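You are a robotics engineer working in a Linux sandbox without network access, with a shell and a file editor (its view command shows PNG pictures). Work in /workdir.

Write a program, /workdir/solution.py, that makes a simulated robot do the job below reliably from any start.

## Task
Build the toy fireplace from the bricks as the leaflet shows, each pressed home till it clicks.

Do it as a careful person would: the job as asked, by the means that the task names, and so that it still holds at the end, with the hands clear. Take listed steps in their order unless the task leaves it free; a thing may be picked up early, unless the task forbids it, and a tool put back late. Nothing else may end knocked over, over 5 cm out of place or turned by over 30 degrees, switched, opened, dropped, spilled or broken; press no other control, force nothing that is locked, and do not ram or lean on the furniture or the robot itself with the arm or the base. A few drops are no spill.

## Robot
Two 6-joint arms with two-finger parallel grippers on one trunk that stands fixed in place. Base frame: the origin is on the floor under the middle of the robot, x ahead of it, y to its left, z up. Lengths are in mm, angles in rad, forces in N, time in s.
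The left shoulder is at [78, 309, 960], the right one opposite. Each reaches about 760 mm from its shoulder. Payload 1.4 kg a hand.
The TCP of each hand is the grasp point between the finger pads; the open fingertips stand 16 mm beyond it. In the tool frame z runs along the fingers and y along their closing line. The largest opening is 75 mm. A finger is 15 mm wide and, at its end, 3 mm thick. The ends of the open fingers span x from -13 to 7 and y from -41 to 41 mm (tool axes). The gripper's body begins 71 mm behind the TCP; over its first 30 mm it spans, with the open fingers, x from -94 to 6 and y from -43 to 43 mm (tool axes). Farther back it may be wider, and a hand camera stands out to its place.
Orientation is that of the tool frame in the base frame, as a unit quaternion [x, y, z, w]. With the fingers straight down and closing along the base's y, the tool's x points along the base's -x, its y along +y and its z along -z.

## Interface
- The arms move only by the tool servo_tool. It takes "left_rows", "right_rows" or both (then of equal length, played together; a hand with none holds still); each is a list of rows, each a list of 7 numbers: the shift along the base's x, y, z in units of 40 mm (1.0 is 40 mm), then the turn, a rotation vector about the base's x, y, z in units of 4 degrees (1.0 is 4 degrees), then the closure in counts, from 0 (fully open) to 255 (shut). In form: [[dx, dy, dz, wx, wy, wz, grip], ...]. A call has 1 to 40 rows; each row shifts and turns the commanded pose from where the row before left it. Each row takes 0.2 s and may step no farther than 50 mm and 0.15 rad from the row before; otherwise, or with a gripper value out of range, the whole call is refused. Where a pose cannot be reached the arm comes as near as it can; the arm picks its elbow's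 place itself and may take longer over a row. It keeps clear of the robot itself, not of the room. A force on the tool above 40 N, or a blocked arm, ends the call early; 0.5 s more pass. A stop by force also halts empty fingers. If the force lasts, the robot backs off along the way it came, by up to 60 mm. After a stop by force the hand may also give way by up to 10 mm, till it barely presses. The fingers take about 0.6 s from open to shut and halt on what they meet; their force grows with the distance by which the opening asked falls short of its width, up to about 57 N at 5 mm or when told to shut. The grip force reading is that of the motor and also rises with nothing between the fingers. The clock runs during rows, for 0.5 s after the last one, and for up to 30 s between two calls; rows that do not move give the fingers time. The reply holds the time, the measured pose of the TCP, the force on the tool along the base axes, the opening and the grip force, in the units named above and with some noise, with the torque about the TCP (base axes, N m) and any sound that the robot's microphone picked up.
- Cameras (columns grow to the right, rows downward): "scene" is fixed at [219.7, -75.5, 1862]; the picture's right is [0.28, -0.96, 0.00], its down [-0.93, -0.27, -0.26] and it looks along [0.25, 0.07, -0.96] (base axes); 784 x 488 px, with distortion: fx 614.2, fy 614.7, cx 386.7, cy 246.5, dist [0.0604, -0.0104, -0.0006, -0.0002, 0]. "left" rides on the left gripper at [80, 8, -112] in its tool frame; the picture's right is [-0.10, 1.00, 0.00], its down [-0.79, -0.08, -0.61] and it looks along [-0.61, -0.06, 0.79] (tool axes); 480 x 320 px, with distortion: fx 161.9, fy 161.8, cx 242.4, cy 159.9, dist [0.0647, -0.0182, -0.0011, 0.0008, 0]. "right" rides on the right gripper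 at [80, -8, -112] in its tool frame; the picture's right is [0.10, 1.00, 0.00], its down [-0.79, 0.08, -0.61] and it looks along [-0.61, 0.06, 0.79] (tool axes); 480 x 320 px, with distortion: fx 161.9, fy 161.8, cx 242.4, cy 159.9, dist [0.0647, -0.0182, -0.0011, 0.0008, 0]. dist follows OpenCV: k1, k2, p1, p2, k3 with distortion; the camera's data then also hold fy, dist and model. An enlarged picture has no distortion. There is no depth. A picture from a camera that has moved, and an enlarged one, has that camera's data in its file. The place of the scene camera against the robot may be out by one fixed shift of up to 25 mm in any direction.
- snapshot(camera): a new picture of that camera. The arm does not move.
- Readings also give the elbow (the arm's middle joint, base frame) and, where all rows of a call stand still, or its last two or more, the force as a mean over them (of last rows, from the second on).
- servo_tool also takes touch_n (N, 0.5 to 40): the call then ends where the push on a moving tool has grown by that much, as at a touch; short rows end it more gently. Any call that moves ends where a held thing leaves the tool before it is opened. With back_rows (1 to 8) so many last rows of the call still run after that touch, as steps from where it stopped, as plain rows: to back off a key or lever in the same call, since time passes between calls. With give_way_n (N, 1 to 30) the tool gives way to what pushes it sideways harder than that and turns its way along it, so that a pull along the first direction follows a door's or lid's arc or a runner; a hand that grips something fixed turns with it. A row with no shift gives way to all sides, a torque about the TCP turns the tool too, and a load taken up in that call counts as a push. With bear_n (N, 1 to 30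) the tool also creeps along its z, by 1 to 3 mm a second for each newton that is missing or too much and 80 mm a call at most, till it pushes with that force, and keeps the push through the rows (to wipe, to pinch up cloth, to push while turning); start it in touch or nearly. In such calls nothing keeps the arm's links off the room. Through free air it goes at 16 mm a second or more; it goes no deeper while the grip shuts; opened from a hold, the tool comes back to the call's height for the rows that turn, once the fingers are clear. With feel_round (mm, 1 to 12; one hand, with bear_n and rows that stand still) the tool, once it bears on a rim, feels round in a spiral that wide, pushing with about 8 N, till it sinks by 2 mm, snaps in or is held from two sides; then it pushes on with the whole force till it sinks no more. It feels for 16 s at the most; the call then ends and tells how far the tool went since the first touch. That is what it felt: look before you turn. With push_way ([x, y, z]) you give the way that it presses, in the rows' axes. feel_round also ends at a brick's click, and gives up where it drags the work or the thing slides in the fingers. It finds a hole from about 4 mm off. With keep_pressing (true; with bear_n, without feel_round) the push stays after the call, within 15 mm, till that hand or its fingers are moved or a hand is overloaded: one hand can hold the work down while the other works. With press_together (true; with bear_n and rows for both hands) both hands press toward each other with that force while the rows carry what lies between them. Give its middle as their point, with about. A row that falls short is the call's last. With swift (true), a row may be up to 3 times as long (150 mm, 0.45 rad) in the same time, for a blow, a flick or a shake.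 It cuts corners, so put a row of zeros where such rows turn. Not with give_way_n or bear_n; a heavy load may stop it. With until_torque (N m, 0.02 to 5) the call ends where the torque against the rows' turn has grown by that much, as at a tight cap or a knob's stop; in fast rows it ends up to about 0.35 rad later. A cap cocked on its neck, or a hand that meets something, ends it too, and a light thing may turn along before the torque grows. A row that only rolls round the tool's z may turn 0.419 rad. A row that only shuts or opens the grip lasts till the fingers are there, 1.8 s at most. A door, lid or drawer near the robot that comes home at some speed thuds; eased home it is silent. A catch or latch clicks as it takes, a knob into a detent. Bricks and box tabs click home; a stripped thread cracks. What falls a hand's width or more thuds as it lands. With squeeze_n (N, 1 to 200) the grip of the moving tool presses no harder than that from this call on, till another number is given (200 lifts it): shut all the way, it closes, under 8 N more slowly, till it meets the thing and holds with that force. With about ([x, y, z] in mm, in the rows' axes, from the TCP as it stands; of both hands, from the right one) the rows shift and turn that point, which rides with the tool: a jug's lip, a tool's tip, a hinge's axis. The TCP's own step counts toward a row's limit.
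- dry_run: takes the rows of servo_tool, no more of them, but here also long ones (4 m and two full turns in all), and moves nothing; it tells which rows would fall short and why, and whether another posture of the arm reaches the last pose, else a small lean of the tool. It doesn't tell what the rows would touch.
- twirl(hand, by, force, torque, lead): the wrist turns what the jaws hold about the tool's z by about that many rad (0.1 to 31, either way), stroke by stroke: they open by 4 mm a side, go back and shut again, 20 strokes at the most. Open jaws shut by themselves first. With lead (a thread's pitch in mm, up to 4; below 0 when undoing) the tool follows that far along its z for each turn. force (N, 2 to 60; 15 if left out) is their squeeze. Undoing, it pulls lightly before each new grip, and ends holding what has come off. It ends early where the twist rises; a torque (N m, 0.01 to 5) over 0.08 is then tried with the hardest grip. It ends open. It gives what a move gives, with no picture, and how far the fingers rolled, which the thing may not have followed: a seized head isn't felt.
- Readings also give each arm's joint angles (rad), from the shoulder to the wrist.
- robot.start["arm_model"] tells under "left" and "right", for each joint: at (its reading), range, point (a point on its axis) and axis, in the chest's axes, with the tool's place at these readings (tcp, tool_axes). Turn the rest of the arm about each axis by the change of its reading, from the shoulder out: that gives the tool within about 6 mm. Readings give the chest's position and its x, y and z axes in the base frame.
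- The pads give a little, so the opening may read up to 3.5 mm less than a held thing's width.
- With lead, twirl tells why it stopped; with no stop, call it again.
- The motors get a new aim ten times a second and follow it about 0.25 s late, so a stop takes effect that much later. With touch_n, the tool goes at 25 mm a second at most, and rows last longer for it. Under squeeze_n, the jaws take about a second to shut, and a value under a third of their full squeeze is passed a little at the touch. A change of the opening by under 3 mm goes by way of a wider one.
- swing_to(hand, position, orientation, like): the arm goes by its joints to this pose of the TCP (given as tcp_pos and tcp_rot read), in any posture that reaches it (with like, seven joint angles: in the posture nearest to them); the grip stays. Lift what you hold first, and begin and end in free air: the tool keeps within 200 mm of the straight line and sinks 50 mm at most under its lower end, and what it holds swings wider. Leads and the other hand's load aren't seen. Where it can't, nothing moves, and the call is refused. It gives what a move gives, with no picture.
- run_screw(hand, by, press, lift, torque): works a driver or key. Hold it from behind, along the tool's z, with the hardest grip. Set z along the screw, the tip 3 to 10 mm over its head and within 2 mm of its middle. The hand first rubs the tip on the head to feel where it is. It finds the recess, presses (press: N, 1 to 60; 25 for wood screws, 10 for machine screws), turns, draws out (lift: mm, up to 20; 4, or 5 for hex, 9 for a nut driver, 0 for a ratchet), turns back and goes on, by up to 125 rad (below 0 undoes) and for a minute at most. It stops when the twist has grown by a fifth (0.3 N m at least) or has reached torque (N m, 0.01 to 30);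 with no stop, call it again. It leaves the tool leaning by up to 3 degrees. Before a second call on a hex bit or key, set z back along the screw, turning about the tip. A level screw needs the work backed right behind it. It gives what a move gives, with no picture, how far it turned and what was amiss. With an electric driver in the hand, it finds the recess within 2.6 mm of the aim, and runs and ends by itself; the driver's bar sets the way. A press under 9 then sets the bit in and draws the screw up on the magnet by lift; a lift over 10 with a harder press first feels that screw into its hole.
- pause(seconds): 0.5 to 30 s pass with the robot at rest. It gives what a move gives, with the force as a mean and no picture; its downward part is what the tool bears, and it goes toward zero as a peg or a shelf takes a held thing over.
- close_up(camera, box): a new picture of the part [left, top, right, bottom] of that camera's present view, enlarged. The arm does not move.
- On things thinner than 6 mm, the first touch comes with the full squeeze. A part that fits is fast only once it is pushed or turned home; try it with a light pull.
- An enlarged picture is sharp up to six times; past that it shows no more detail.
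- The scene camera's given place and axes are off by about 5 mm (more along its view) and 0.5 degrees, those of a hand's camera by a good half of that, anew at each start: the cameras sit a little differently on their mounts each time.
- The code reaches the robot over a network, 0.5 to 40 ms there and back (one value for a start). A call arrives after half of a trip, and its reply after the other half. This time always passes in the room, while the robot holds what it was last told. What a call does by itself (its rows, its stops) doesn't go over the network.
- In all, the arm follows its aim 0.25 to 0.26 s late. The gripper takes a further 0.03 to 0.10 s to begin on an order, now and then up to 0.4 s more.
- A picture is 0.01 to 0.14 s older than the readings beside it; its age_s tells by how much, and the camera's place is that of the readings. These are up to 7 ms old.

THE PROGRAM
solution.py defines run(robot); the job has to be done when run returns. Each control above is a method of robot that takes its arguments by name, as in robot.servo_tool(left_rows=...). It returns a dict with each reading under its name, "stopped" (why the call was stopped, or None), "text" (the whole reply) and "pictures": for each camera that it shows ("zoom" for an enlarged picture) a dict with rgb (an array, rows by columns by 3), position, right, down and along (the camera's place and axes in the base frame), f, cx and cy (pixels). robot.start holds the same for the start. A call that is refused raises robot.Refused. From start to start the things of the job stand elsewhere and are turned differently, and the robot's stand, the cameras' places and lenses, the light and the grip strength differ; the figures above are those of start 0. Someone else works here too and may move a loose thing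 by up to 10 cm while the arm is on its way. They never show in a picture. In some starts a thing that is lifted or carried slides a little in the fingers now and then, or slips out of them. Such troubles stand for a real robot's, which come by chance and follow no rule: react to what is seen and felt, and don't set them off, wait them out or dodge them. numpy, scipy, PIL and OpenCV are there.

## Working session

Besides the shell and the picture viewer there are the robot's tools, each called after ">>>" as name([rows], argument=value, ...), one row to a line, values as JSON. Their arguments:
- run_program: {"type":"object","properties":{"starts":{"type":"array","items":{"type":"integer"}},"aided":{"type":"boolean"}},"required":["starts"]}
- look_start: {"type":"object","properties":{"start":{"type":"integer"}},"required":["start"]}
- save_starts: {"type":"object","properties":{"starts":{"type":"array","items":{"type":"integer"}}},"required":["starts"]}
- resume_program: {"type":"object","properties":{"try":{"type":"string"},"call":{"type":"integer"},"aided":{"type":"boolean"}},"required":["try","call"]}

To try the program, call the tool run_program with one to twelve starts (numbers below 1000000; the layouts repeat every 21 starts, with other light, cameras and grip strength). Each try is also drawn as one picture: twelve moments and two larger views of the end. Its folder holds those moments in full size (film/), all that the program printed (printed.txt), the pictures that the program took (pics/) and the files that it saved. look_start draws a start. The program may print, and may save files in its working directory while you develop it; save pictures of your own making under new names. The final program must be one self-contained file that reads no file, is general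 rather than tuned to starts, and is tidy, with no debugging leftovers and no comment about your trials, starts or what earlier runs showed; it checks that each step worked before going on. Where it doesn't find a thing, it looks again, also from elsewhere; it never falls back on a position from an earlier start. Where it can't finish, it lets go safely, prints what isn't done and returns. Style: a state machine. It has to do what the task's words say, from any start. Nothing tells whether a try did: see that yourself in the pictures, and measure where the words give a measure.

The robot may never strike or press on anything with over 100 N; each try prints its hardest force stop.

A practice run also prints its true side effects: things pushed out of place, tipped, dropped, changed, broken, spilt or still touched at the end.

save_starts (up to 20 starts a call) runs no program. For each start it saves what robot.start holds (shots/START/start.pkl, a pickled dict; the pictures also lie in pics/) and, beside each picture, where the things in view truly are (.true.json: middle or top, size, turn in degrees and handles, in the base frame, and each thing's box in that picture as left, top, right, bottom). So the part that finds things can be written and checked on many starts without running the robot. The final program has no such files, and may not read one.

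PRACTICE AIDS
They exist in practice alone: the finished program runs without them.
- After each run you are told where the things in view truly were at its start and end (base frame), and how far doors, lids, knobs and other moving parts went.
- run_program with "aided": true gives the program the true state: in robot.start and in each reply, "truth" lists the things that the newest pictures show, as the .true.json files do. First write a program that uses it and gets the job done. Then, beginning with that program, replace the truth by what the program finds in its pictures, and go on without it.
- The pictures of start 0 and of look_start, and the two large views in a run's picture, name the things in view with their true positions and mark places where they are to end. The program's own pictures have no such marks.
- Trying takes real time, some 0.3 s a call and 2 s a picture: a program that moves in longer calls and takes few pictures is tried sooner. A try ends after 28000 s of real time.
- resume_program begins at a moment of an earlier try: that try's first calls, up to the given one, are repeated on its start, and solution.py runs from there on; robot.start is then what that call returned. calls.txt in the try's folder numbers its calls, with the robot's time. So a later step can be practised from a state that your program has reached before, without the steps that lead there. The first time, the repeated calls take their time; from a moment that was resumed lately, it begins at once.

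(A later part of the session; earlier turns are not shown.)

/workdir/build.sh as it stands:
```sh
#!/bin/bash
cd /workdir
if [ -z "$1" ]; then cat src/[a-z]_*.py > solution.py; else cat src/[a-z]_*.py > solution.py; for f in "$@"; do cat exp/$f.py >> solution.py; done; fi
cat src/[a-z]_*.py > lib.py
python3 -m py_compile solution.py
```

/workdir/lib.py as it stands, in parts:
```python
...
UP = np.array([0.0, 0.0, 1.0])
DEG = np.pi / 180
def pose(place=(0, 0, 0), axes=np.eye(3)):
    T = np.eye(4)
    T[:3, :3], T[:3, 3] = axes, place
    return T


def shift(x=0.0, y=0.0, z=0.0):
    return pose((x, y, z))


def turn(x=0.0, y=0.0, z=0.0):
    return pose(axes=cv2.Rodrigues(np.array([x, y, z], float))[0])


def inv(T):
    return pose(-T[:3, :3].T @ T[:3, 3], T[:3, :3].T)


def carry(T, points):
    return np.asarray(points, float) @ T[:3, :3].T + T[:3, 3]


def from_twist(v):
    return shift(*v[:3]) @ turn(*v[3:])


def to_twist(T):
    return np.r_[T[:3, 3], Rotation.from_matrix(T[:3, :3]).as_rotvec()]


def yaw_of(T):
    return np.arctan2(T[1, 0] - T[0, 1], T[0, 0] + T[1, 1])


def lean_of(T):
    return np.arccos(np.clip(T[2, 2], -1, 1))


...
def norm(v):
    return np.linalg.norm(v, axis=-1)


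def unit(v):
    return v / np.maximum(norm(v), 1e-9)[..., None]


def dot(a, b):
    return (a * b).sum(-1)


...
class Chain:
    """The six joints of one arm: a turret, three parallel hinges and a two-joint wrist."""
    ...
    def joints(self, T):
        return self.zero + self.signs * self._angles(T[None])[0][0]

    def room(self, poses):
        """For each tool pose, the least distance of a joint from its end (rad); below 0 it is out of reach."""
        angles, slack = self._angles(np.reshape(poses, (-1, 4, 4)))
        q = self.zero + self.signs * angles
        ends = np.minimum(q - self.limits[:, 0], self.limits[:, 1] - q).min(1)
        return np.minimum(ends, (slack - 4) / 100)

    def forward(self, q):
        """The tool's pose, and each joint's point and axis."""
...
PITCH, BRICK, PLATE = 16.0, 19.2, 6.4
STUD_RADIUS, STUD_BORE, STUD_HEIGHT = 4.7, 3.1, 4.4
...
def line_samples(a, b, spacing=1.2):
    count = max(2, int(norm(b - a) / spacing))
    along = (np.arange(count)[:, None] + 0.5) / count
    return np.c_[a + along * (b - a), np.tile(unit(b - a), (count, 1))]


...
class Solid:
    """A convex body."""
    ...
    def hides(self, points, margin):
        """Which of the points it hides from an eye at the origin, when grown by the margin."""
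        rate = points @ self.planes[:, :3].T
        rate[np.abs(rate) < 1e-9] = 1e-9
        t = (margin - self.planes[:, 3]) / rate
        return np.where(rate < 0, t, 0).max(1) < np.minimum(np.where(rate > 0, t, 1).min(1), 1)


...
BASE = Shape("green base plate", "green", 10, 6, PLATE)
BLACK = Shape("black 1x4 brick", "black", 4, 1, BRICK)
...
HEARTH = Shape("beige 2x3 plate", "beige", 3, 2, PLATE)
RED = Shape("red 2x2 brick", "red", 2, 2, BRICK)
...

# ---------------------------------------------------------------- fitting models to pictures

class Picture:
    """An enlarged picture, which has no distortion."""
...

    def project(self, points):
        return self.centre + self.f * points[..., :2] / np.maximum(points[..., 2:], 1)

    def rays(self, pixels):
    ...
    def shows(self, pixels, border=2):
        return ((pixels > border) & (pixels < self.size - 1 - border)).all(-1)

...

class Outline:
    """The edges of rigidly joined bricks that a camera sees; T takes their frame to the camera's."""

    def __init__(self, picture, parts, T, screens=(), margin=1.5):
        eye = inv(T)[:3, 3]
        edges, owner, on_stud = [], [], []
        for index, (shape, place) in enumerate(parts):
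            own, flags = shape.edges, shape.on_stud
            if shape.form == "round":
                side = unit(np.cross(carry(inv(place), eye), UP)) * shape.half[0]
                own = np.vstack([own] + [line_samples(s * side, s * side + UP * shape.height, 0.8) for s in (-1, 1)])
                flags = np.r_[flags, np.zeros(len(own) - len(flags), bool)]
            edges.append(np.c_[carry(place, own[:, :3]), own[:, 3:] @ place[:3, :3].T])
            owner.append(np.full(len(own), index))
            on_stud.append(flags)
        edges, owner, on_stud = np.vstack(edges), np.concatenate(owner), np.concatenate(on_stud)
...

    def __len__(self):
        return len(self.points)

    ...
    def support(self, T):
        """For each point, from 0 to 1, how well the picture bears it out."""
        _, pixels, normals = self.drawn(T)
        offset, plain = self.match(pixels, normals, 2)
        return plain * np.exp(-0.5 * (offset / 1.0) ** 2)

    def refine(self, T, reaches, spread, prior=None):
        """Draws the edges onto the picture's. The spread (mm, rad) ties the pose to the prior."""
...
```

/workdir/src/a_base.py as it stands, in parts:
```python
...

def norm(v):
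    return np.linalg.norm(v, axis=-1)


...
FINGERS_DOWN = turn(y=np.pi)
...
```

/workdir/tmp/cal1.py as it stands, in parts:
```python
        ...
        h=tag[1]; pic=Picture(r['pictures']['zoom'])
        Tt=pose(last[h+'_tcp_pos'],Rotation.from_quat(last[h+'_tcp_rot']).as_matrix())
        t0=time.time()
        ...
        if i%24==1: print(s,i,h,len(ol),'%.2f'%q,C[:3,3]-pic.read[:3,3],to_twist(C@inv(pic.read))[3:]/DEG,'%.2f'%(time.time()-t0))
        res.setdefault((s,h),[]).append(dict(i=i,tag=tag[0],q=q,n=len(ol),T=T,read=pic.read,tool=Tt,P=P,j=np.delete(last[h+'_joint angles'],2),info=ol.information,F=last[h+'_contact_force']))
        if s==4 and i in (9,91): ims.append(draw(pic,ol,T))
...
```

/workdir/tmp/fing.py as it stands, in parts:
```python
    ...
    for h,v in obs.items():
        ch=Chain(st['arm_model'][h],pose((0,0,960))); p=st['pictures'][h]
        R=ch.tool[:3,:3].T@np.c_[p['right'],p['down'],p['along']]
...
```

View /workdir/tmp/a.png

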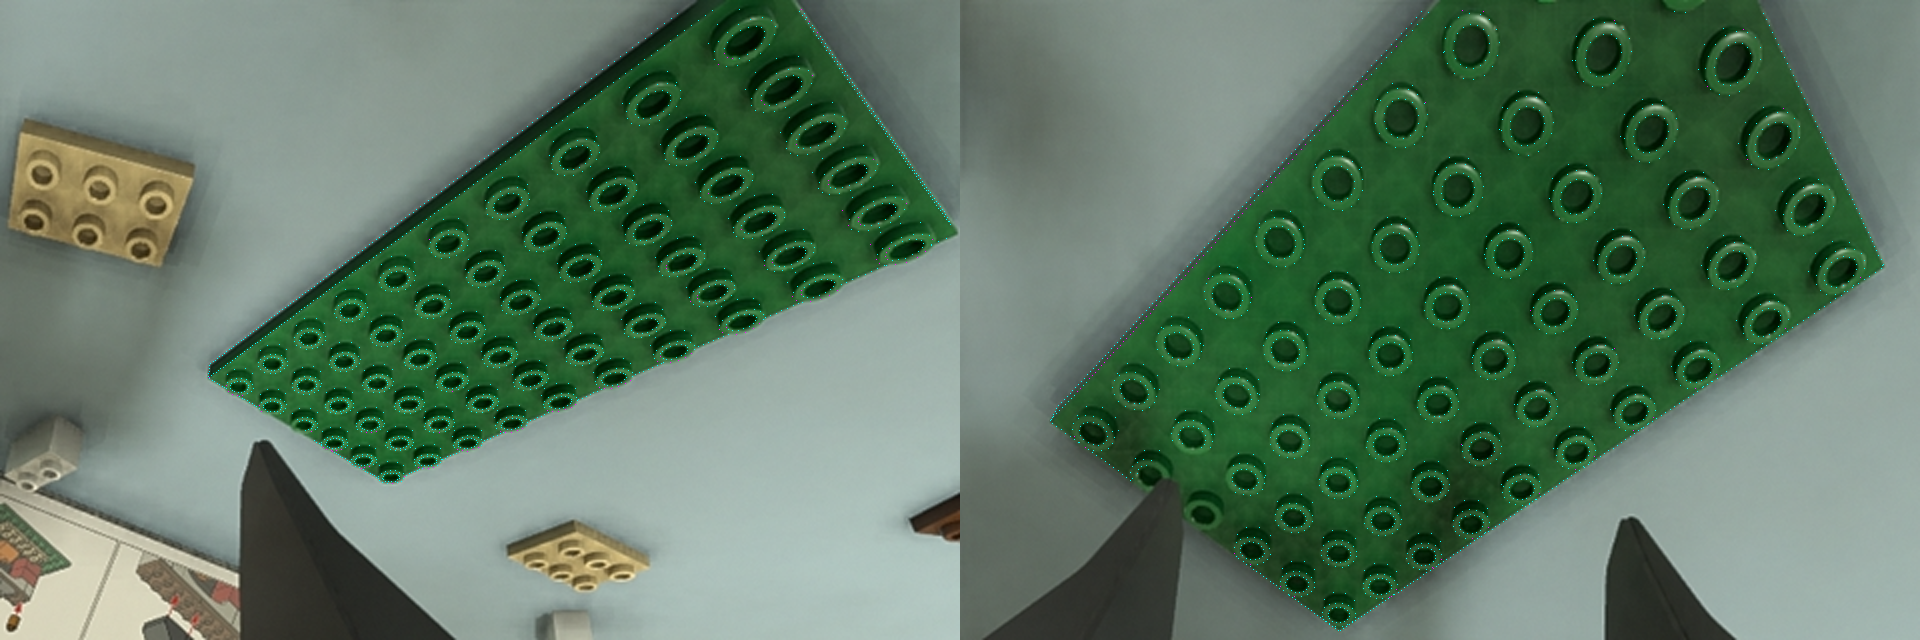

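```bash
cd /workdir
cat >> src/c_vision.py <<'E'
    def search(self, T, span, step, turns=(0,), axes=(0, 1, 5), count=1):
        """The best poses on a grid of shifts along two axes and turns about a third (numbered as in a twist)."""
        maps = self.picture.edge_maps()
        grid = np.arange(-int(span / step), int(span / step) + 1) * step
        shifts = np.stack(np.meshgrid(grid, grid, indexing="ij"), -1).reshape(-1, 2).astype(np.float32)
        chosen = np.concatenate([group[np.linspace(0, len(group) - 1, min(len(group), 170)).astype(int)]
                                 for group in (np.flatnonzero(self.on_stud), np.flatnonzero(~self.on_stud))])
        found = []
        for angle in turns:
            spun = from_twist(np.eye(6)[axes[2]] * angle)
            seen, _, normals = (values[chosen] for values in self.drawn(T @ spun))
            ways = np.round(np.arctan2(normals[:, 1], normals[:, 0]) / np.pi * len(maps)).astype(int) % len(maps)
            moved = seen.astype(np.float32) + (shifts @ T[:3, list(axes[:2])].T.astype(np.float32))[:, None]
            u, v = np.clip(self.picture.project(moved) + 0.5, 0, self.picture.size - 1).astype(int).T
            score = maps[ways[:, None], v, u].mean(0)
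            peaks = np.flatnonzero(score >= cv2.dilate(score.reshape(len(grid), -1), np.ones((5, 5))).ravel())
            for k in peaks[np.argsort(-score[peaks])[:count]]:
                found.append((score[k], T @ pose(shifts[k] @ np.eye(3)[list(axes[:2])]) @ spun))
        return [T for _, T in sorted(found, key=lambda item: -item[0])[:count]]


def trace(picture, parts, T, screens=(), margin=1.5):
    """The outline of rigidly joined bricks, (shape, place) each; T takes their frame to the camera's."""
    eye = inv(T)[:3, 3]
    edges, owner, on_stud = [], [], []
    for index, (shape, place) in enumerate(parts):
        own, flags = shape.edges, shape.on_stud
        if shape.form == "round":
            side = unit(np.cross(carry(inv(place), eye), UP)) * shape.half[0]
            own = np.vstack([own] + [line_samples(s * side, s * side + UP * shape.height, 0.8) for s in (-1, 1)])
            flags = np.r_[flags, np.zeros(len(own) - len(flags), bool)]
        edges.append(np.c_[carry(place, own[:, :3]), own[:, 3:] @ place[:3, :3].T])
        owner.append(np.full(len(own), index))
        on_stud.append(flags)
    edges, owner, on_stud = np.vstack(edges), np.concatenate(owner), np.concatenate(on_stud)
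    seen = carry(T, edges[:, :3])
    keep = np.flatnonzero((seen[:, 2] > 20) & picture.shows(picture.project(seen), 4))
    bodies = [(solid.moved(T @ place), -0.12) for shape, place in parts for solid in shape.solids]
    for solid, grown in [(screen, margin) for screen in screens] + bodies:
        keep = keep[~solid.hides(seen[keep], grown)]
    studs = np.vstack([carry(place, shape.studs) for shape, place in parts])
    keep = keep[~behind_studs(edges[keep, :3], eye, studs)]
    return Outline(picture, edges[keep], owner[keep], on_stud[keep])


def behind_studs(points, eye, studs):
    hidden = np.zeros(len(points), bool)
    for level in np.unique(studs[:, 2].round(1)):
        row = studs[np.abs(studs[:, 2] - level) < 0.1]
        near = np.flatnonzero((points[:, 2] < level + STUD_HEIGHT - 0.2) & (points[:, 2] > level - 25))
        p = points[near]
        run = (eye - p)[:, :2] / np.maximum(eye[2] - p[:, 2:], 1)
        to = row[None, :, :2] - p[:, None, :2]
        rise = dot(to, run[:, None]) / np.maximum(dot(run, run), 1e-9)[:, None]
        rise = np.clip(rise, np.maximum(level - p[:, 2:], 0), level + STUD_HEIGHT - p[:, 2:])
        hidden[near] |= (norm(to - rise[..., None] * run[:, None]) < STUD_RADIUS - 0.1).any(1)
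    return hidden


def fingertip_edges(side, width):
    """The outline of the end of one finger as the hand's camera sees it, in the tool frame."""
    strokes = [((6, 2.9, 14.5), (6, 7.6, -11.5), 1.0), ((6, 0.7, 16), (6, 2.2, 16), 0.1),
               ((5, 0, 16.3), (-6, 0, 16.3), 0.5)]
    place = lambda p: np.array([p[0], side * (width / 2 + p[1]), p[2]])
    return np.vstack([line_samples(place(a), place(b), spacing) for a, b, spacing in strokes])


def find_fingers(picture, mount, width):
    """The camera's true pose on the hand, from where it sees the fingertips; None if they are not plain."""
    T, rows, sums = inv(mount), [], []
    for side in (-1, 1):
        outline = Outline(picture, fingertip_edges(side, width))
        tip = np.array([6, side * (width / 2 + 1.5), 16])
        ray = unit(carry(outline.search(T, 9, 0.2)[0], tip))
        across = np.eye(3) - np.outer(ray, ray)
        rows.append(across)
        sums.append(-across @ T[:3, :3] @ tip)
    T = pose(np.linalg.lstsq(np.vstack(rows), np.concatenate(sums), rcond=None)[0], T[:3, :3])
    outline = Outline(picture, np.vstack([fingertip_edges(side, width) for side in (-1, 1)]))
    T = outline.refine(T, (5, 3, 2, 2), (3, 3, 3, 0.003, 1e-4, 0.003))
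    if outline.support(T).mean() > 0.6 and norm(inv(T)[:3, 3] - mount[:3, 3]) < 14:
        return inv(T)
    return None


def green_mask(rgb):
    r, g, b = np.moveaxis(cv2.GaussianBlur(rgb, (0, 0), 1).astype(np.float32), 2, 0)
    mask = ((g > 1.25 * r + 3) & (g > 1.3 * b + 3) & (g * g > 2.2 * r * b)).astype(np.uint8)
    return cv2.morphologyEx(mask, cv2.MORPH_CLOSE, np.ones((3, 3)))


def on_level(picture, camera, pixels, z):
    """Where the rays through the pixels meet the level z."""
    rays = picture.rays(pixels) @ camera[:3, :3].T
    return camera[:3, 3] + rays * ((z - camera[2, 3]) / np.minimum(rays[..., 2:], -1e-3))


def find_base(picture, camera, table, screens=()):
    """The bare base plate's pose in the camera's frame, from its colour and corners; None if not seen."""
    count, labels, stats, _ = cv2.connectedComponentsWithStats(green_mask(picture.rgb))
    lens = np.array([[picture.f, 0, picture.centre[0]], [0, picture.f, picture.centre[1]], [0, 0, 1]])
    corners = np.c_[np.array([(-1, -1), (1, -1), (1, 1), (-1, 1)]) * (BASE.half + 1), np.full(4, 4.0)]
    for label in 1 + np.argsort(-stats[1:, cv2.CC_STAT_AREA])[:2]:
        hull = cv2.convexHull(cv2.findNonZero((labels == label).astype(np.uint8)))
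        if len(hull) < 5:
            continue
        flat = on_level(picture, camera, hull[:, 0], table + 4)[:, :2].astype(np.float32)
        middle, size, angle = cv2.minAreaRect(flat)
        scale = 2 * BASE.half.sum() / max(sum(size) - 4, 1)
        if not 0.6 < scale < 1.6:
            continue
        T = inv(camera) @ shift(*middle, table) @ turn(z=(angle + 90 * (size[0] < size[1])) * DEG)
        T[:3, 3] *= scale
        quad = cv2.approxPolyN(hull.astype(np.float32), 4).reshape(-1, 2).astype(float)
        drawn = picture.project(carry(T, corners))
        quad = min((np.roll(quad[::way], k, 0) for k in range(4) for way in (1, -1)),
                   key=lambda q: norm(q - drawn).sum())
        _, spin, place = cv2.solvePnP(corners, quad, lens, None, to_twist(T)[3:].copy(), T[:3, 3].copy(), True)
        for T in (from_twist(np.r_[place.ravel(), spin.ravel()]), T):
            fit = fit_parts(picture, [(BASE, np.eye(4))], T, screens, 5, (30, 30, 30, 0.3, 0.3, 0.3), (7, 6, 5, 4))
            if fit.quality > 0.55 and lean_of(camera @ fit.T) < 12 * DEG:
                return fit.T
    return None


class Fit:
    def __init__(self, T, outline):
        self.T, self.outline = T, outline
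        self.support = outline.support(T) if len(outline) > 20 else np.zeros(len(outline))
        self.quality = self.support.mean() if len(outline) > 20 else 0.0


def fit_parts(picture, parts, T, screens, span, spread, reaches=(5, 4), turns=(0,), axes=(0, 1, 5), count=1):
    """Searches round the pose T, then refines the best finds; gives the one the picture bears out best."""
    outline = trace(picture, parts, T, screens)
    if len(outline) <= 20:
        return Fit(T, outline)
    step = max(1.5 * carry(T, outline.points)[:, 2].mean() / picture.f, span / 25)
    fits = []
    for start in outline.search(T, span, step, turns, axes, count) if span else [T]:
        guess = start
        for stage in (tuple(reaches) + (3,), (3, 2, 2, 1.5)):
            outline = trace(picture, parts, guess, screens)
            if len(outline) > 20:
                guess = outline.refine(guess, stage, spread, start)
        fits.append(Fit(guess, outline))
    return max(fits, key=lambda fit: fit.quality)

E
python3 - <<'E'
s=open('/workdir/src/c_vision.py').read()
a=s.index('class Outline:'); b=s.index('    def __len__(self):')
s=s[:a]+'''class Outline:
    """Points on the edges of a body that a picture should show; T takes the body's frame to the camera's."""

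    def __init__(self, picture, edges, owner=None, on_stud=None):
        self.picture, self.points, self.tangents, self.owner = picture, edges[:, :3], edges[:, 3:], owner
        self.on_stud = np.zeros(len(edges), bool) if on_stud is None else on_stud

'''+s[b:]
s=s.replace('''+ 20)

    def project''','''+ 20)
        self._maps = None

    def edge_maps(self):
        """For eight directions of the normal, how plain an edge each pixel has."""
        if self._maps is None:
            dx, dy = (cv2.Sobel(self.tone, cv2.CV_32F, *way) / 8 for way in ((1, 0), (0, 1)))
            xx, yy, xy = (dx * dx).mean(2), (dy * dy).mean(2), (dx * dy).mean(2)
            power = xx + yy + 1e-12
            plain = power / (power + 0.035 ** 2)
            maps = [plain * np.clip(((xx - yy) * np.cos(a) + 2 * xy * np.sin(a)) / power, -0.2, 1)
                    for a in np.arange(8, dtype=np.float32) * np.float32(np.pi / 4)]
            self._maps = np.array([cv2.GaussianBlur(m, (0, 0), 1.0) for m in maps])
            self._maps[:, [0, -1]] = self._maps[:, :, [0, -1]] = 0
        return self._maps

    def project''')
open('/workdir/src/c_vision.py','w').write(s)
E
cat > src/d_arm.py <<'E'

# ---------------------------------------------------------------- one arm

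WIDEST, TIP = 75.0, 16.0


def slab(*levels):
    return Solid([(x, y, z) for z, xs, ys in levels for x in xs for y in ys])


FINGER = (slab((TIP, (6.5, -7), (0, 3)), (-10, (6.5, -32), (0, 8))),
          slab((-10, (6.5, -32), (0, 8)), (-32, (6.5, -53), (0, 22)), (-68, (6.5, -88), (0, 25))))
PALM = slab((-66, (9, -95), (-62, 62)), (-101, (9, -95), (-62, 62)))
WRIST = slab((-101, (-9, -79), (-35, 35)), (-135, (20, -115), (-68, 68)), (-270, (20, -115), (-68, 68)))
BOOM = slab((-98, (62, 108), (-28, 28)), (-145, (-10, 108), (-28, 28)))


def finger_solids(width):
    mirror = np.diag([1.0, -1, 1, 1])
    return [part.moved(side @ shift(y=width / 2)) for side in (np.eye(4), mirror) for part in FINGER]


class Trouble(Exception):
    """A step did not work; the message says what was seen."""


class Arm:
    """One arm with its camera. Its poses are true ones, corrected for the errors of its readings."""

    # How large each error may be: the arm's seat, the joints' zeros, their sag, and the camera's mount.
    LIKELY = np.r_[[3] * 3, [0.3 * DEG] * 3, [1.5 * DEG] * 6, [0.7 * DEG] * 2, [2 * DEG] * 2, [3] * 3, [0.4 * DEG] * 3]

    def __init__(self, robot, side):
        self.robot, self.side = robot, side
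        start = robot.start
        self.chain = Chain(start["arm_model"][side], pose(start["chest position"], np.array(start["chest axes"]).T))
        first = start["pictures"][side]
        self.view, self.bulge = Picture(first), np.array(first.get("dist", [0, 0]))[:2]
        self.mount = inv(self.chain.tool) @ self.view.read
        self.mount[:3, 3] = 80, np.sign(self.mount[1, 3]) * 8, -111.5
        self.bias = (self.view.read @ inv(self.mount) - self.chain.tool)[:3, 3]
        self.eye = self.mount.copy()
        self.errors = np.zeros(len(self.LIKELY))
        self.opening = WIDEST
        self.note(start)

    def note(self, reply):
        axes = Rotation.from_quat(reply[self.side + "_tcp_rot"]).as_matrix()
        self.read = pose(reply[self.side + "_tcp_pos"] + self.bias, axes)
        self.width = reply[self.side + "_width"]
        self.force = np.array(reply[self.side + "_contact_force"])
        self.said = reply["text"]

    def camera_at(self, read, errors=None):
        e = self.errors if errors is None else errors
        q = self.chain.joints(read)
        _, points, axes = self.chain.forward(q)
        levers = dot(axes, np.cross(carry(read, (-44, 0, -100)) - points, -UP)) / 300
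        bent = self.chain.forward(q + e[6:12] + np.r_[0, e[12:16], 0] * levers)[0]
        seat = shift(*self.chain.foot, self.chain.shoulder[1])
        return seat @ from_twist(e[:6]) @ inv(seat) @ bent @ self.mount @ from_twist(e[16:])

    @property
    def camera(self):
        return self.camera_at(self.read)

    @property
    def tool(self):
        return self.camera @ inv(self.eye)

    def reading_for(self, tool):
        read = tool
        for _ in range(4):
            if self.chain.room(read)[0] < -0.03:
                break
            read = read @ inv(self.camera_at(read) @ inv(self.eye)) @ tool
        return read

    def room(self, tool):
        return self.chain.room(self.reading_for(tool))[0]

    def screens(self):
        """The hand's own parts, in its camera's frame."""
        return [solid.moved(inv(self.eye)) for solid in finger_solids(self.width) + [PALM]]

    def look(self, points, least=40):
        """An enlarged picture that takes in the points (camera frame) as far as the view does."""
        flat = points[:, :2] / np.maximum(points[:, 2:], 0.4 * norm(points)[:, None])
        r2 = np.minimum(dot(flat, flat), 2.5)[:, None]
        pixels = self.view.centre + self.view.f * flat * (1 + self.bulge[0] * r2 + self.bulge[1] * r2 ** 2)
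        low, high = np.clip([pixels.min(0), pixels.max(0)], 0, self.view.size)
        half = self.view.size * np.clip(((high - low) / self.view.size).max() / 2, least / self.view.size[0], 0.5)
        middle = np.clip((low + high) / 2, half, self.view.size - half)
        reply = self.robot.close_up(camera=self.side, box=np.r_[middle - half, middle + half].round(1).tolist())
        picture = Picture(reply["pictures"]["zoom"])
        self.read = picture.read @ inv(self.mount)
        return picture

    def look_at(self, place, radius):
        around = np.array([(1, 0, 0), (-1, 0, 0), (0, 1, 0), (0, -1, 0), (0, 0, 0.5), (0, 0, -0.5)]) * radius
        return self.look(carry(inv(self.camera), place) + around)

    def play(self, reads, rest=1, **options):
        """Steps through the poses (as read), then stands for some rows. Tells why it stopped early, if it did."""
        closure = float(np.clip(255 * (1 - self.opening / WIDEST), 0, 255))
        rows, before = [], self.read
        for read in reads:
            step = read[:3, 3] - before[:3, 3]
            spin = to_twist(read @ inv(before))[3:]
            count = int(max(norm(step) / 45, norm(spin) / 0.14)) + 1
            rows += [np.r_[step / 40 / count, spin / (4 * DEG) / count, closure].tolist()] * count
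            before = read
        rows += [[0.0] * 6 + [closure]] * rest
        said = ""
        for first in range(0, len(rows), 40):
            reply = self.robot.servo_tool(**{self.side + "_rows": rows[first:first + 40]}, **options)
            self.note(reply)
            self.said = said = said + reply["text"] + "\n"
            if reply["stopped"] or "out of reach" in reply["text"]:
                return reply["stopped"] or "out of reach"
        return None

    def line(self, start, end, pace=30):
        """Poses as read along the straight way between two true poses."""
        a, b = self.reading_for(start), self.reading_for(end)
        step, spin = b[:3, 3] - a[:3, 3], to_twist(b @ inv(a))[3:]
        count = int(max(norm(step) / pace, norm(spin) / 0.1)) + 1
        return [pose(a[:3, 3] + step * t, (turn(*(spin * t)) @ a)[:3, :3]) for t in np.arange(1, count + 1) / count]

    def arc(self, start, end):
        """Poses as read along an even turn of all joints, lifted where the hand would dip below both ends."""
        a, b = self.reading_for(start), self.reading_for(end)
        qa, qb = self.chain.joints(a), self.chain.joints(b)
        count = int(max(norm(b[:3, 3] - a[:3, 3]) / 26, np.abs(qb - qa).max() / 0.09)) + 2
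        way = []
        for t in (1 - np.cos(np.arange(1, count + 1) / count * np.pi)) / 2:
            read = self.chain.forward(qa + (qb - qa) * t)[0]
            lifted = shift(z=max(0, min(a[2, 3], b[2, 3]) - read[2, 3])) @ read
            way.append(lifted if self.chain.room(lifted)[0] > 0 else read)
        return way

    def slide(self, *ends, pace=30, **options):
        poses = (self.tool,) + ends
        return self.play([read for a, b in zip(poses, ends) for read in self.line(a, b, pace)], **options)

    def grip(self, opening, **options):
        self.opening = opening
        return self.play([], rest=3, **options)


def calibrate(sights, base):
    """Fits each arm's errors and the base plate's pose to sights of it: (arm, reading, pose in the camera)."""
    arms = list(dict.fromkeys(arm for arm, _, _ in sights))
    size = len(Arm.LIKELY)
    scale = np.array([1.2, 1.2, 1.5, 7 / DEG, 7 / DEG, 7 / DEG])
    level = lambda v: shift(*base[:3, 3] + v[:3]) @ turn(z=yaw_of(base) + v[3] * DEG)

    def misfit(sight, own, common):
        arm, read, seen = sight
        return to_twist(inv(level(common)) @ arm.camera_at(read, own * Arm.LIKELY) @ seen) * scale

    x = np.zeros(size * len(arms) + 4)
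    for round_ in range(4):
        tie = np.r_[np.ones(len(x) - 4), np.zeros(4)]
        A, b = np.diag(tie), -tie * x
        for sight in sights:
            used = np.r_[arms.index(sight[0]) * size + np.arange(size), len(x) - 4 + np.arange(4)]
            off = misfit(sight, *np.split(x[used], [size]))
            J = np.array([misfit(sight, *np.split(x[used] + d, [size])) - off for d in 0.01 * np.eye(size + 4)]).T * 100
            weight = 1 / (1 + dot(off, off) / 25) if round_ > 1 else 1
            A[np.ix_(used, used)] += weight * J.T @ J
            b[used] -= weight * J.T @ off
        x += np.linalg.solve(A, b)
    for k, arm in enumerate(arms):
        arm.errors = x[k * size:(k + 1) * size] * Arm.LIKELY
    return level(x[-4:])

E
./build.sh; cat > tmp/t1.py <<'E'
import sys; sys.path.insert(0,'/workdir')
from lib import *
import pickle,time,types,json
np.set_printoptions(precision=2,suppress=True,linewidth=170)
for s in (0,6):
    st,o=pickle.load(open(f'runs/006_start{s}/out.pkl','rb'))
    R=types.SimpleNamespace(start=st); A={h:Arm(R,h) for h in ('left','right')}
    for n,k,r,tag in o:
        if n=='servo_tool': last=r; continue
        if not tag: continue
        h=tag[1]; pic=Picture(r['pictures']['zoom']); t=time.time()
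        e=find_fingers(pic,A[h].mount,last[h+'_width'])
        print(s,h,last[h+'_width'],None if e is None else (e[:3,3],to_twist(e@inv(A[h].mount))[3:]/DEG,inv(e)[:3,3]),'%.2f'%(time.time()-t))
st,o=pickle.load(open(f'runs/005_start4/out.pkl','rb'))
R=types.SimpleNamespace(start=st); A={h:Arm(R,h) for h in ('left','right')}
S=[];bad=0
for n,k,r,tag in o:
    if n!='close_up' or tag[0]!='plate': continue
    a=A[tag[1]]; pic=Picture(r['pictures']['zoom']); a.read=pic.read@inv(a.mount)
    T=find_base(pic,a.camera,740,a.screens())
    if T is None: bad+=1
    else: S.append((a,a.read,T))
print(len(S),bad); t=time.time()
B=calibrate(S[::5],S[0][0].camera_at(S[0][1])@S[0][2]); print(time.time()-t,B[:3,3],yaw_of(B)/DEG)
print(np.std([to_twist(inv(B)@a.camera_at(r)@T)*[1,1,1,57,57,57] for a,r,T in S],0))
E
python3 tmp/t1.py
```

```text
0 left 62.9 None 0.14
0 left 42.7 (array([  77.06,    7.23, -108.55]), array([-0.1 , -0.  ,  0.05]), array([ -0.03,  -5.54, 133.21])) 0.11
0 left 22.0 (array([  77.2 ,    7.26, -108.81]), array([-0.05,  0.  ,  0.01]), array([ -0.03,  -5.6 , 133.49])) 0.11
0 left 6.1 (array([  76.98,    7.22, -108.47]), array([-0.05,  0.  , -0.01]), array([ -0.02,  -5.57, 133.09])) 0.11
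0 right 62.9 None 0.11
0 right 42.8 (array([  83.13,   -8.43, -112.06]), array([ 0.09,  0.  , -0.02]), array([  0.22,  -2.86, 139.75])) 0.11
0 right 22.0 (array([  83.15,   -8.44, -112.03]), array([ 0.07, -0.  , -0.02]), array([  0.2 ,  -2.82, 139.74])) 0.11
0 right 6.1 (array([  83.17,   -8.36, -112.11]), array([ 0.1 , -0.  , -0.01]), array([  0.2 ,  -2.86, 139.81])) 0.11
6 left 62.9 (array([  83.06,    9.98, -117.53]), array([-0.07,  0.  ,  0.09]), array([ -1.88,  -5.87, 144.13])) 0.10
6 left 42.9 (array([  82.97,    9.83, -117.38]), array([-0.11, -0.  ,  0.07]), array([ -1.86,  -5.85, 143.95])) 0.11
6 left 22.2 (array([  83.45,    9.86, -118.22]), array([-0.09,  0.  ,  0.03]), array([ -1.86,  -6.  , 144.91])) 0.11
6 left 5.9 (array([  80.59,    9.53, -113.19]), array([-0.05, -0.  , -0.  ]), array([ -1.76,  -5.2 , 139.16])) 0.10
6 right 63.0 None 0.11
6 right 42.9 (array([  77.48,   -8.23, -107.93]), array([ 0.05,  0.  , -0.06]), array([  0.63,  -4.54, 133.04])) 0.11
6 right 21.9 (array([  77.1,   -8.4, -107.1]), array([-0.06,  0.  , -0.06]), array([  0.65,  -4.34, 132.16])) 0.10
6 right 6.0 (array([  76.38,   -8.15, -105.84]), array([-0.01, -0.  , -0.01]), array([  0.61,  -4.14, 130.71])) 0.11
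77 3
1.4506475925445557 [442.05  35.89 740.81] 174.16254243056008
[ 6.31  9.63  4.12  1.77  1.16 65.91]
```

```bash
cd /workdir && python3 - <<'E'
s=open('src/a_base.py').read()
s=s.replace('''def norm(v):''','''def levelled(T, z=None):
    return shift(T[0, 3], T[1, 3], T[2, 3] if z is None else z) @ turn(z=yaw_of(T))


def nearest_twin(T, like, period):
    """Of the poses that a brick's symmetry makes look alike, the one nearest to the given one."""
    return T @ turn(z=period * round(yaw_of(inv(T) @ like) / period))


def norm(v):''')
open('src/a_base.py','w').write(s)
E
cat > exp/rec.py <<'E'


import pickle, time
class Rec:
    def __init__(s, robot):
        s._r=robot; s.start=robot.start; s.Refused=robot.Refused; s.log=[]
    def __getattr__(s,name):
        def f(**k):
            r=getattr(s._r,name)(**k)
            q=dict(r)
            if q.get('pictures'):
                q['pictures']={c:dict(p,rgb=None) for c,p in q['pictures'].items()}
            s.log.append((name,k,q))
            return r
        return f
    def save(s): pickle.dump((s.start,s.log),open('log.pkl','wb'))
np.set_printoptions(precision=2,suppress=True,linewidth=170)
def tw(T): return to_twist(T)/[1,1,1,DEG,DEG,DEG]
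def extra(t): return [l for l in t.split('\n') if l and not l.startswith(('left_','right_','time','chest')) and 'allow a turn' not in l]
def draw(fits,name,k=2):
    pic=fits[0].outline.picture
    im=cv2.resize(pic.rgb[:,:,::-1],None,fx=k,fy=k,interpolation=cv2.INTER_CUBIC)
    for f in fits:
        if not len(f.outline): continue
        _,px,_=f.outline.drawn(f.T)
        for p,v in zip(px,f.support):
            q=((p+.5)*k-.5).round().astype(int)
            if 0<=q[0]<im.shape[1]-1 and 0<=q[1]<im.shape[0]-1: im[q[1]:q[1]+2,q[0]:q[0]+2]=(255,255,0) if v>.3 else (255,0,255)
    if name: cv2.imwrite(name+'.jpg',im)
    return im
E
cat > exp/phys0.py <<'E'
class X:
    def __init__(s,robot,sides=('left','right')):
        s.R=R=Rec(robot); s.A={h:Arm(R,h) for h in ('left','right')}
        tr=robot.start['truth']; s.tr=tr[1:]
        t=tr[0]; s.B=shift(*t['centre'][:2],740)@turn(z=t['yaw']*DEG); B0=s.B
        for a in s.A.values(): a.opening=46; s.park(a)
        S=[]
        for h in sides:
            a=s.A[h]; eyes=[]
            rng=np.random.default_rng(0); pl=s.B[:3,3]; az=np.arctan2(*(pl[:2]-a.chain.foot)[::-1])
            for roll in (-1.5,-.9,-.3,.3,.9,1.5):
                for _ in range(5000):
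                    T=shift(*(pl+[rng.uniform(-200,60),rng.uniform(-200,200),rng.uniform(80,200)]))@turn(z=az)@turn(x=rng.uniform(-.2,.2),y=rng.uniform(-.6,.1))@turn(z=roll)@FINGERS_DOWN
                    c=carry(inv(T@a.mount),pl)
                    if a.chain.room(T)[0]>.1 and abs(c[0]/c[2])<.6 and -.55<c[1]/c[2]<-.35 and T[0,3]>280 and c[2]>220: break
                else: continue
                a.play(a.arc(a.tool,T))
                p=a.look_at(pl,125); T=find_base(p,a.camera,740,a.screens())
                if T is not None: S.append((a,a.read,nearest_twin(T,inv(a.camera)@s.B,np.pi)))
                if len(eyes)<3:
                    e=find_fingers(a.look(carry(inv(a.mount),[(6,0,8)])),a.mount,a.width)
                    if e is not None: eyes.append(e)
            a.eye=a.mount@from_twist(np.median([to_twist(inv(a.mount)@e) for e in eyes],0))
            print(h,[e[:3,3] for e in eyes])
        s.B=calibrate(S,s.B)
        print(len(S),tw(s.B),np.std([tw(inv(s.B)@a.camera_at(r)@T) for a,r,T in S],0))
        s.W=s.B@inv(B0); s.parts=[(BASE,np.eye(4))]; s.n=0
    def park(s,a):
        sg=np.sign(a.chain.foot[1]); a.play(a.arc(a.tool,shift(280,sg*430,930)@turn(z=sg*.5)@FINGERS_DOWN))
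    def name(s,t): return '%03d_%s'%(len(s.R.log),t)
    def see(s,a,shape,P,span,tag,turns=(0,)):
        p=a.look_at(carry(P,[0,0,shape.height/2]),shape.radius+4+span)
        f=fit_parts(p,[(shape,np.eye(4))],inv(a.camera)@P,a.screens(),span,(5,5,3,.01,.01,.2),turns=turns,count=2)
        draw([f],s.name(tag)); Q=a.camera@f.T
        print('   ',tag,'q %.2f'%f.quality,tw(inv(P)@Q),'z %.2f'%(Q[2,3]-s.B[2,3]))
        return Q
    def held(s,a,shape,H,tag='held'):
        p=a.look_at(carry(a.tool@H,[0,0,shape.height/2]),shape.radius+5)
        f=fit_parts(p,[(shape,np.eye(4))],inv(a.eye)@H,a.screens(),3,(3,3,3,.05,.05,.05))
        draw([f],s.name(tag)); Q=a.eye@f.T
        print('   ',tag,'q %.2f'%f.quality,tw(inv(H)@Q),'w',a.width,'in tool',tw(Q)[:3],'y-axis',Q[1,:3]/DEG)
        return Q
    def base(s,a,goal,shape=None,H=None,tag='base'):
        p=a.look_at(carry(s.B,goal[:3,3]*.5),75)
        sc=a.screens()+([x.moved(inv(a.eye)@H) for x in shape.solids] if shape else [])
        f=fit_parts(p,s.parts,inv(a.camera)@s.B,sc,6,(5,5,5,.03,.03,.05))
        draw([f],s.name(tag)); Q=a.camera@f.T
        if H is not None: print('   ',tag,'q %.2f'%f.quality,'moved',tw(inv(s.B)@Q),'piece rel goal',tw(inv(Q@goal)@a.tool@H),a.force)
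        s.B=levelled(Q,s.B[2,3])
        return Q
    def pick(s,word,shape,goal,ks,z,opening,tilt=0,off=(0,0),sides=('right','left'),**opt):
        best=None
        for t in s.tr:
            if word not in t['name']: continue
            P=s.W@shift(*t['centre'][:2],740)@turn(z=t['yaw']*DEG)
            for h in sides:
                a=s.A[h]
                for k in ks:
                    G=shift(*off,z)@turn(z=k*np.pi/2)@turn(y=-tilt*DEG)@FINGERS_DOWN@shift(z=-TIP)
                    for y in np.arange(0,6.2,shape.period):
                        r=min(a.room(P@turn(z=y)@G),a.room(s.B@goal@G),a.room(P@turn(z=y)@shift(z=70)@G),a.room(s.B@goal@shift(z=60)@G))
                        if best is None or r>best[0]: best=r,t,a,G,P@turn(z=y),k
        if best is None or best[0]<.02: print('no way',word); return None
        r,t,a,G,P,k=best; s.tr.remove(t)
        print(word,a.side,'room %.2f'%r,'k',k,'z',z,'tilt',tilt,'call',len(s.R.log))
        for o in s.A.values():
            if o is not a and abs(o.tool[1,3])<400: s.park(o)
        a.opening=opening
        a.play(a.arc(a.tool,P@shift(z=50)@G))
        P=levelled(s.see(a,shape,P,10,'hover',np.arange(-3,4)*.04))
        a.slide(P@shift(z=shape.height+7-z)@G)
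        P=levelled(s.see(a,shape,P,4,'low'))
        a.slide(P@G,pace=8)
        P=levelled(s.see(a,shape,P,3,'down')); print('    err',tw(inv(P@G)@a.tool))
        a.slide(P@G); P=levelled(s.see(a,shape,P,2,'down')); print('    err',tw(inv(P@G)@a.tool))
        a.grip(0,**opt)
        a.slide(P@shift(z=70)@G); print('   ',extra(a.said))
        return a,s.held(a,shape,inv(G))
    def hover(s,a,shape,H,goal,dx=(0,0),h=7,tol=.4,n=4):
        aim=goal@shift(*dx,h)
        a.play(a.arc(a.tool,s.B@goal@shift(z=60)@inv(H))+a.line(s.B@goal@shift(z=60)@inv(H),s.B@aim@shift(z=6)@inv(H),12))
        Q=s.base(a,goal,shape,H)
        for i in range(n):
            a.slide(Q@aim@inv(H),pace=4)
            Q=s.base(a,goal,shape,H)
            if norm(tw(inv(Q@aim)@a.tool@H)[:2])<tol: break
    def down(s,a,d,n=2,**k):
        r0=a.read
        st=a.play([shift(z=-d*(i+1)/n)@r0 for i in range(n)],rest=2,**k)
        print('    down',d,'went',a.read[:3,3]-r0[:3,3],tw(a.read@inv(r0))[3:],'F',a.force,st,extra(a.said))
        return 'click' in a.said
    def leave(s,a,shape,goal):
        a.grip(a.width+6); a.slide(shift(z=45)@a.tool)
        Q=s.base(a,goal); s.see(a,shape,Q@goal,5,'RESULT')
        a.slide(shift(z=30)@a.tool)
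        s.parts.append((shape,goal))
def cell(c,r,z=0,yaw=0): return shift((c-4.5)*16,(2.5-r)*16,PLATE+z)@turn(z=yaw*DEG)
def run(robot):
    x=X.__new__(X)
    try: x.__init__(robot); body(x)
    finally: x.R.save()
E
cat > exp/phys1.py <<'E'
def body(x):
    for word,shape,goal,ks,z,op,dx in (('red',RED,cell(1.5,1.5),(0,1,2,3),8,46,(0,0)),('black',BLACK,cell(4.5,5),(0,2),8,30,(0,0)),('red',RED,cell(7.5,1.5),(0,1,2,3),8,46,(1.5,0)),('beige',HEARTH,cell(4.5,2,0,90),(0,2),7,40,(0,0))):
        g=x.pick(word,shape,goal,ks,z,op,off=(8,0) if z==7 else (0,0))
        if not g: continue
        a,H=g
        x.hover(a,shape,H,goal,dx)
        for i in range(9):
            c=x.down(a,2.5)
            if i%2 or c: H=x.held(a,shape,H); x.base(a,goal,shape,H)
            if c or a.force[2]>30: break
        x.leave(a,shape,goal)
E
./build.sh rec phys0 phys1
```

```text
(no output)
```

>>> run_program(starts=[4], aided=true)

```text
start 4: the program ran to its end; ended at 170 s after 162 calls; force stops 0; side effects: none; picture: runs/007_start4/film.png
truly, at the start (base frame, mm): green base plate middle [402.0, 6.0, 745.0], turned 176.0 degrees; black one-by-four brick middle [260.0, 360.0, 752.0], turned 132.0 degrees; black one-by-four brick middle [287.0, -416.0, 752.0], turned 55.0 degrees; orange two-by-two sloped brick middle [262.0, -335.0, 752.0], turned -6.0 degrees; beige two-by-three building plate middle [476.0, 154.0, 745.0], turned 92.0 degrees; beige two-by-three building plate middle [438.0, -117.0, 745.0], turned -73.0 degrees; red two-by-two brick middle [262.0, 171.0, 752.0], turned -134.0 degrees; red two-by-two brick middle [578.0, 263.0, 752.0], turned 104.0 degrees; red two-by-two brick middle [400.0, -246.0, 752.0], turned -154.0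 degrees; white two-by-six arch brick middle [511.0, -244.0, 752.0], turned -171.0 degrees; white one-by-two brick middle [558.0, -74.0, 752.0], turned 167.0 degrees; white one-by-two brick middle [523.0, 220.0, 752.0], turned 51.0 degrees; brown two-by-four building plate middle [275.0, 432.0, 745.0], turned -11.0 degrees; brown two-by-four building plate middle [357.0, 225.0, 745.0], turned -61.0 degrees; grey two-by-two sloped brick middle [278.0, -68.0, 752.0], turned -97.0 degrees; grey two-by-two sloped brick middle [400.0, -357.0, 752.0], turned 125.0 degrees
truly, at the end (base frame, mm): green base plate middle [313.0, -417.0, 763.0], turned 61.0 degrees; black one-by-four brick middle [427.0, 49.0, 752.0], turned 174.0 degrees; orange two-by-two sloped brick middle [262.0, -335.0, 752.0], turned -6.0 degrees; beige two-by-three building plate middle [476.0, 154.0, 745.0], turned 92.0 degrees; beige two-by-three building plate middle [438.0, -117.0, 745.0], turned -73.0 degrees; red two-by-two brick middle [302.0, -447.0, 775.0], turned -119.0 degrees; red two-by-two brick middle [578.0, 263.0, 752.0], turned 104.0 degrees; red two-by-two brick middle [544.0, 363.0, 752.0], turned 102.0 degrees; red two-by-two brick middle [415.0, 7.0, 752.0], turned -7.0 degrees; white two-by-six arch brick middle [511.0, -244.0, 752.0], turned -171.0 degrees; white one-by-two brick middle [558.0, -74.0, 752.0], turned 167.0 degrees; white one-by-two brick middle [523.0, 220.0, 752.0], turned 51.0 degrees; brown two-by-four building plate middle [275.0, 432.0, 745.0], turned -11.0 degrees; brown two-by-four building plate middle [357.0, 225.0, 745.0], turned -61.0 degrees; grey two-by-two sloped brick middle [278.0, -68.0, 752.0], turned -97.0 degrees; grey two-by-two sloped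 brick middle [501.0, -409.0, 752.0], turned 24.0 degrees
 30.7 in tool [-0.18  0.15 22.7 ] y-axis [57.26 -1.71 -1.21]
    base q 0.06 moved [-5.22 -6.59  0.    0.06  0.21 -0.36] piece rel goal [ 7.04  7.   13.82  0.35  0.12  0.19] [ 5.4  5.4 -2. ]
    base q 0.05 moved [-3.73 -0.1  -0.54  0.29 -0.15  0.36] piece rel goal [ 5.24  1.17  7.33 -0.3   0.43 -0.3 ] [-2.9 -4.1  0.9]
    base q 0.05 moved [-4.23  0.61 -0.75  0.52  0.07 -0.4 ] piece rel goal [ 5.28 -1.33  6.47 -0.37 -0.2   0.48] [-4.  -3.7  0.4]
    base q 0.05 moved [-3.15 -0.16 -1.31  0.73  0.44  0.02] piece rel goal [ 5.05 -1.02  9.28 -0.11 -0.75  0.05] [-4.8 -3.7  0.1]
    base q 0.05 moved [-3.69  2.14 -0.21  0.29  0.51 -1.41] piece rel goal [ 5.17 -0.36  6.62  0.38 -0.19  1.37] [-3.4 -3.5  0.7]
    down 2.5 went [-0.47  0.01 -2.73] [ 0.01  0.07 -0.02] F [-1.8 -0.4  1. ] None []
    down 2.5 went [-0.1  0.  -3.9] [0.01 0.16 0.  ] F [-1.8 -1.3 -0.7] None []
    held q 0.76 [-0.14  0.56  0.96  0.02  0.27 -0.29] w 30.7 in tool [ 0.37 -0.03 21.74] y-axis [57.27 -1.42 -0.94]
    base q 0.06 moved [-0.68 -2.02 -0.76 -0.21  0.56  0.23] piece rel goal [ 6.62  2.6   1.5   1.05 -0.1   0.88] [-1.8 -1.3 -0.7]
    down 2.5 went [ 0.53  1.08 -1.12] [ 0.15 -0.07 -0.04] F [-1.2 -1.3  0.2] None []
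    down 2.5 went [-0.3 -0.5 -2.6] [0. 0. 0.] F [-0.4 -0.4  2. ] None []
    held q 0.75 [ 0.06 -0.08 -0.15 -0.05 -0.13  0.14] w 30.7 in tool [ 0.28  0.03 21.88] y-axis [57.26 -1.57 -1.07]
    base q 0.06 moved [ 0.28  0.41 -0.33 -0.15  0.53 -0.14] piece rel goal [ 6.19  2.13 -2.99  0.9  -0.14  1.13] [-0.4 -0.4  2. ]
    down 2.5 went [ 0.16  0.01 -1.18] [ 0.12  0.16 -0.  ] F [-3.2 -3.5  2.7] None []
    down 2.5 went [-0.3  0.2 -0.5] [-0.08 -0.08 -0.  ] F [-4.1 -3.3  5.7] None []
    held q 0.75 [ 0.02 -0.07 -0.04 -0.07 -0.07 -0.  ] w 30.7 in tool [ 0.22  0.05 21.92] y-axis [57.26 -1.56 -1.14]
    base q 0.06 moved [ 5.19  0.75  0.76  0.12 -0.2   1.65] piece rel goal [ 1.68  0.2  -6.46  0.64  0.42 -0.51] [-4.1 -3.3  5.7]
    down 2.5 went [-0.22  0.45 -0.66] [0.02 0.07 0.06] F [-2.2 -1.7  8.4] None []
    down 2.5 went [-0.1 -0.1 -0.4] [0. 0. 0.] F [ 3.1  2.9 12.3] None []
    held q 0.75 [ 0.01 -0.01 -0.03 -0.01 -0.06 -0.01] w 30.7 in tool [ 0.2   0.06 21.95] y-axis [57.26 -1.55 -1.2 ]
    base q 0.06 moved [-1.86 -0.87 -0.91  0.13 -0.37  0.37] piece rel goal [ 3.91  0.44 -6.19  0.7   0.53 -0.88] [ 3.1  2.9 12.3]
    down 2.5 went [ 0.09 -0.2  -0.15] [ 0.1  -0.1  -0.03] F [-2.5 -2.4 13.5] None []
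    RESULT q 0.20 [-3.44 -0.    0.5  -0.12  0.21  0.51] z 7.67
no way beige
```

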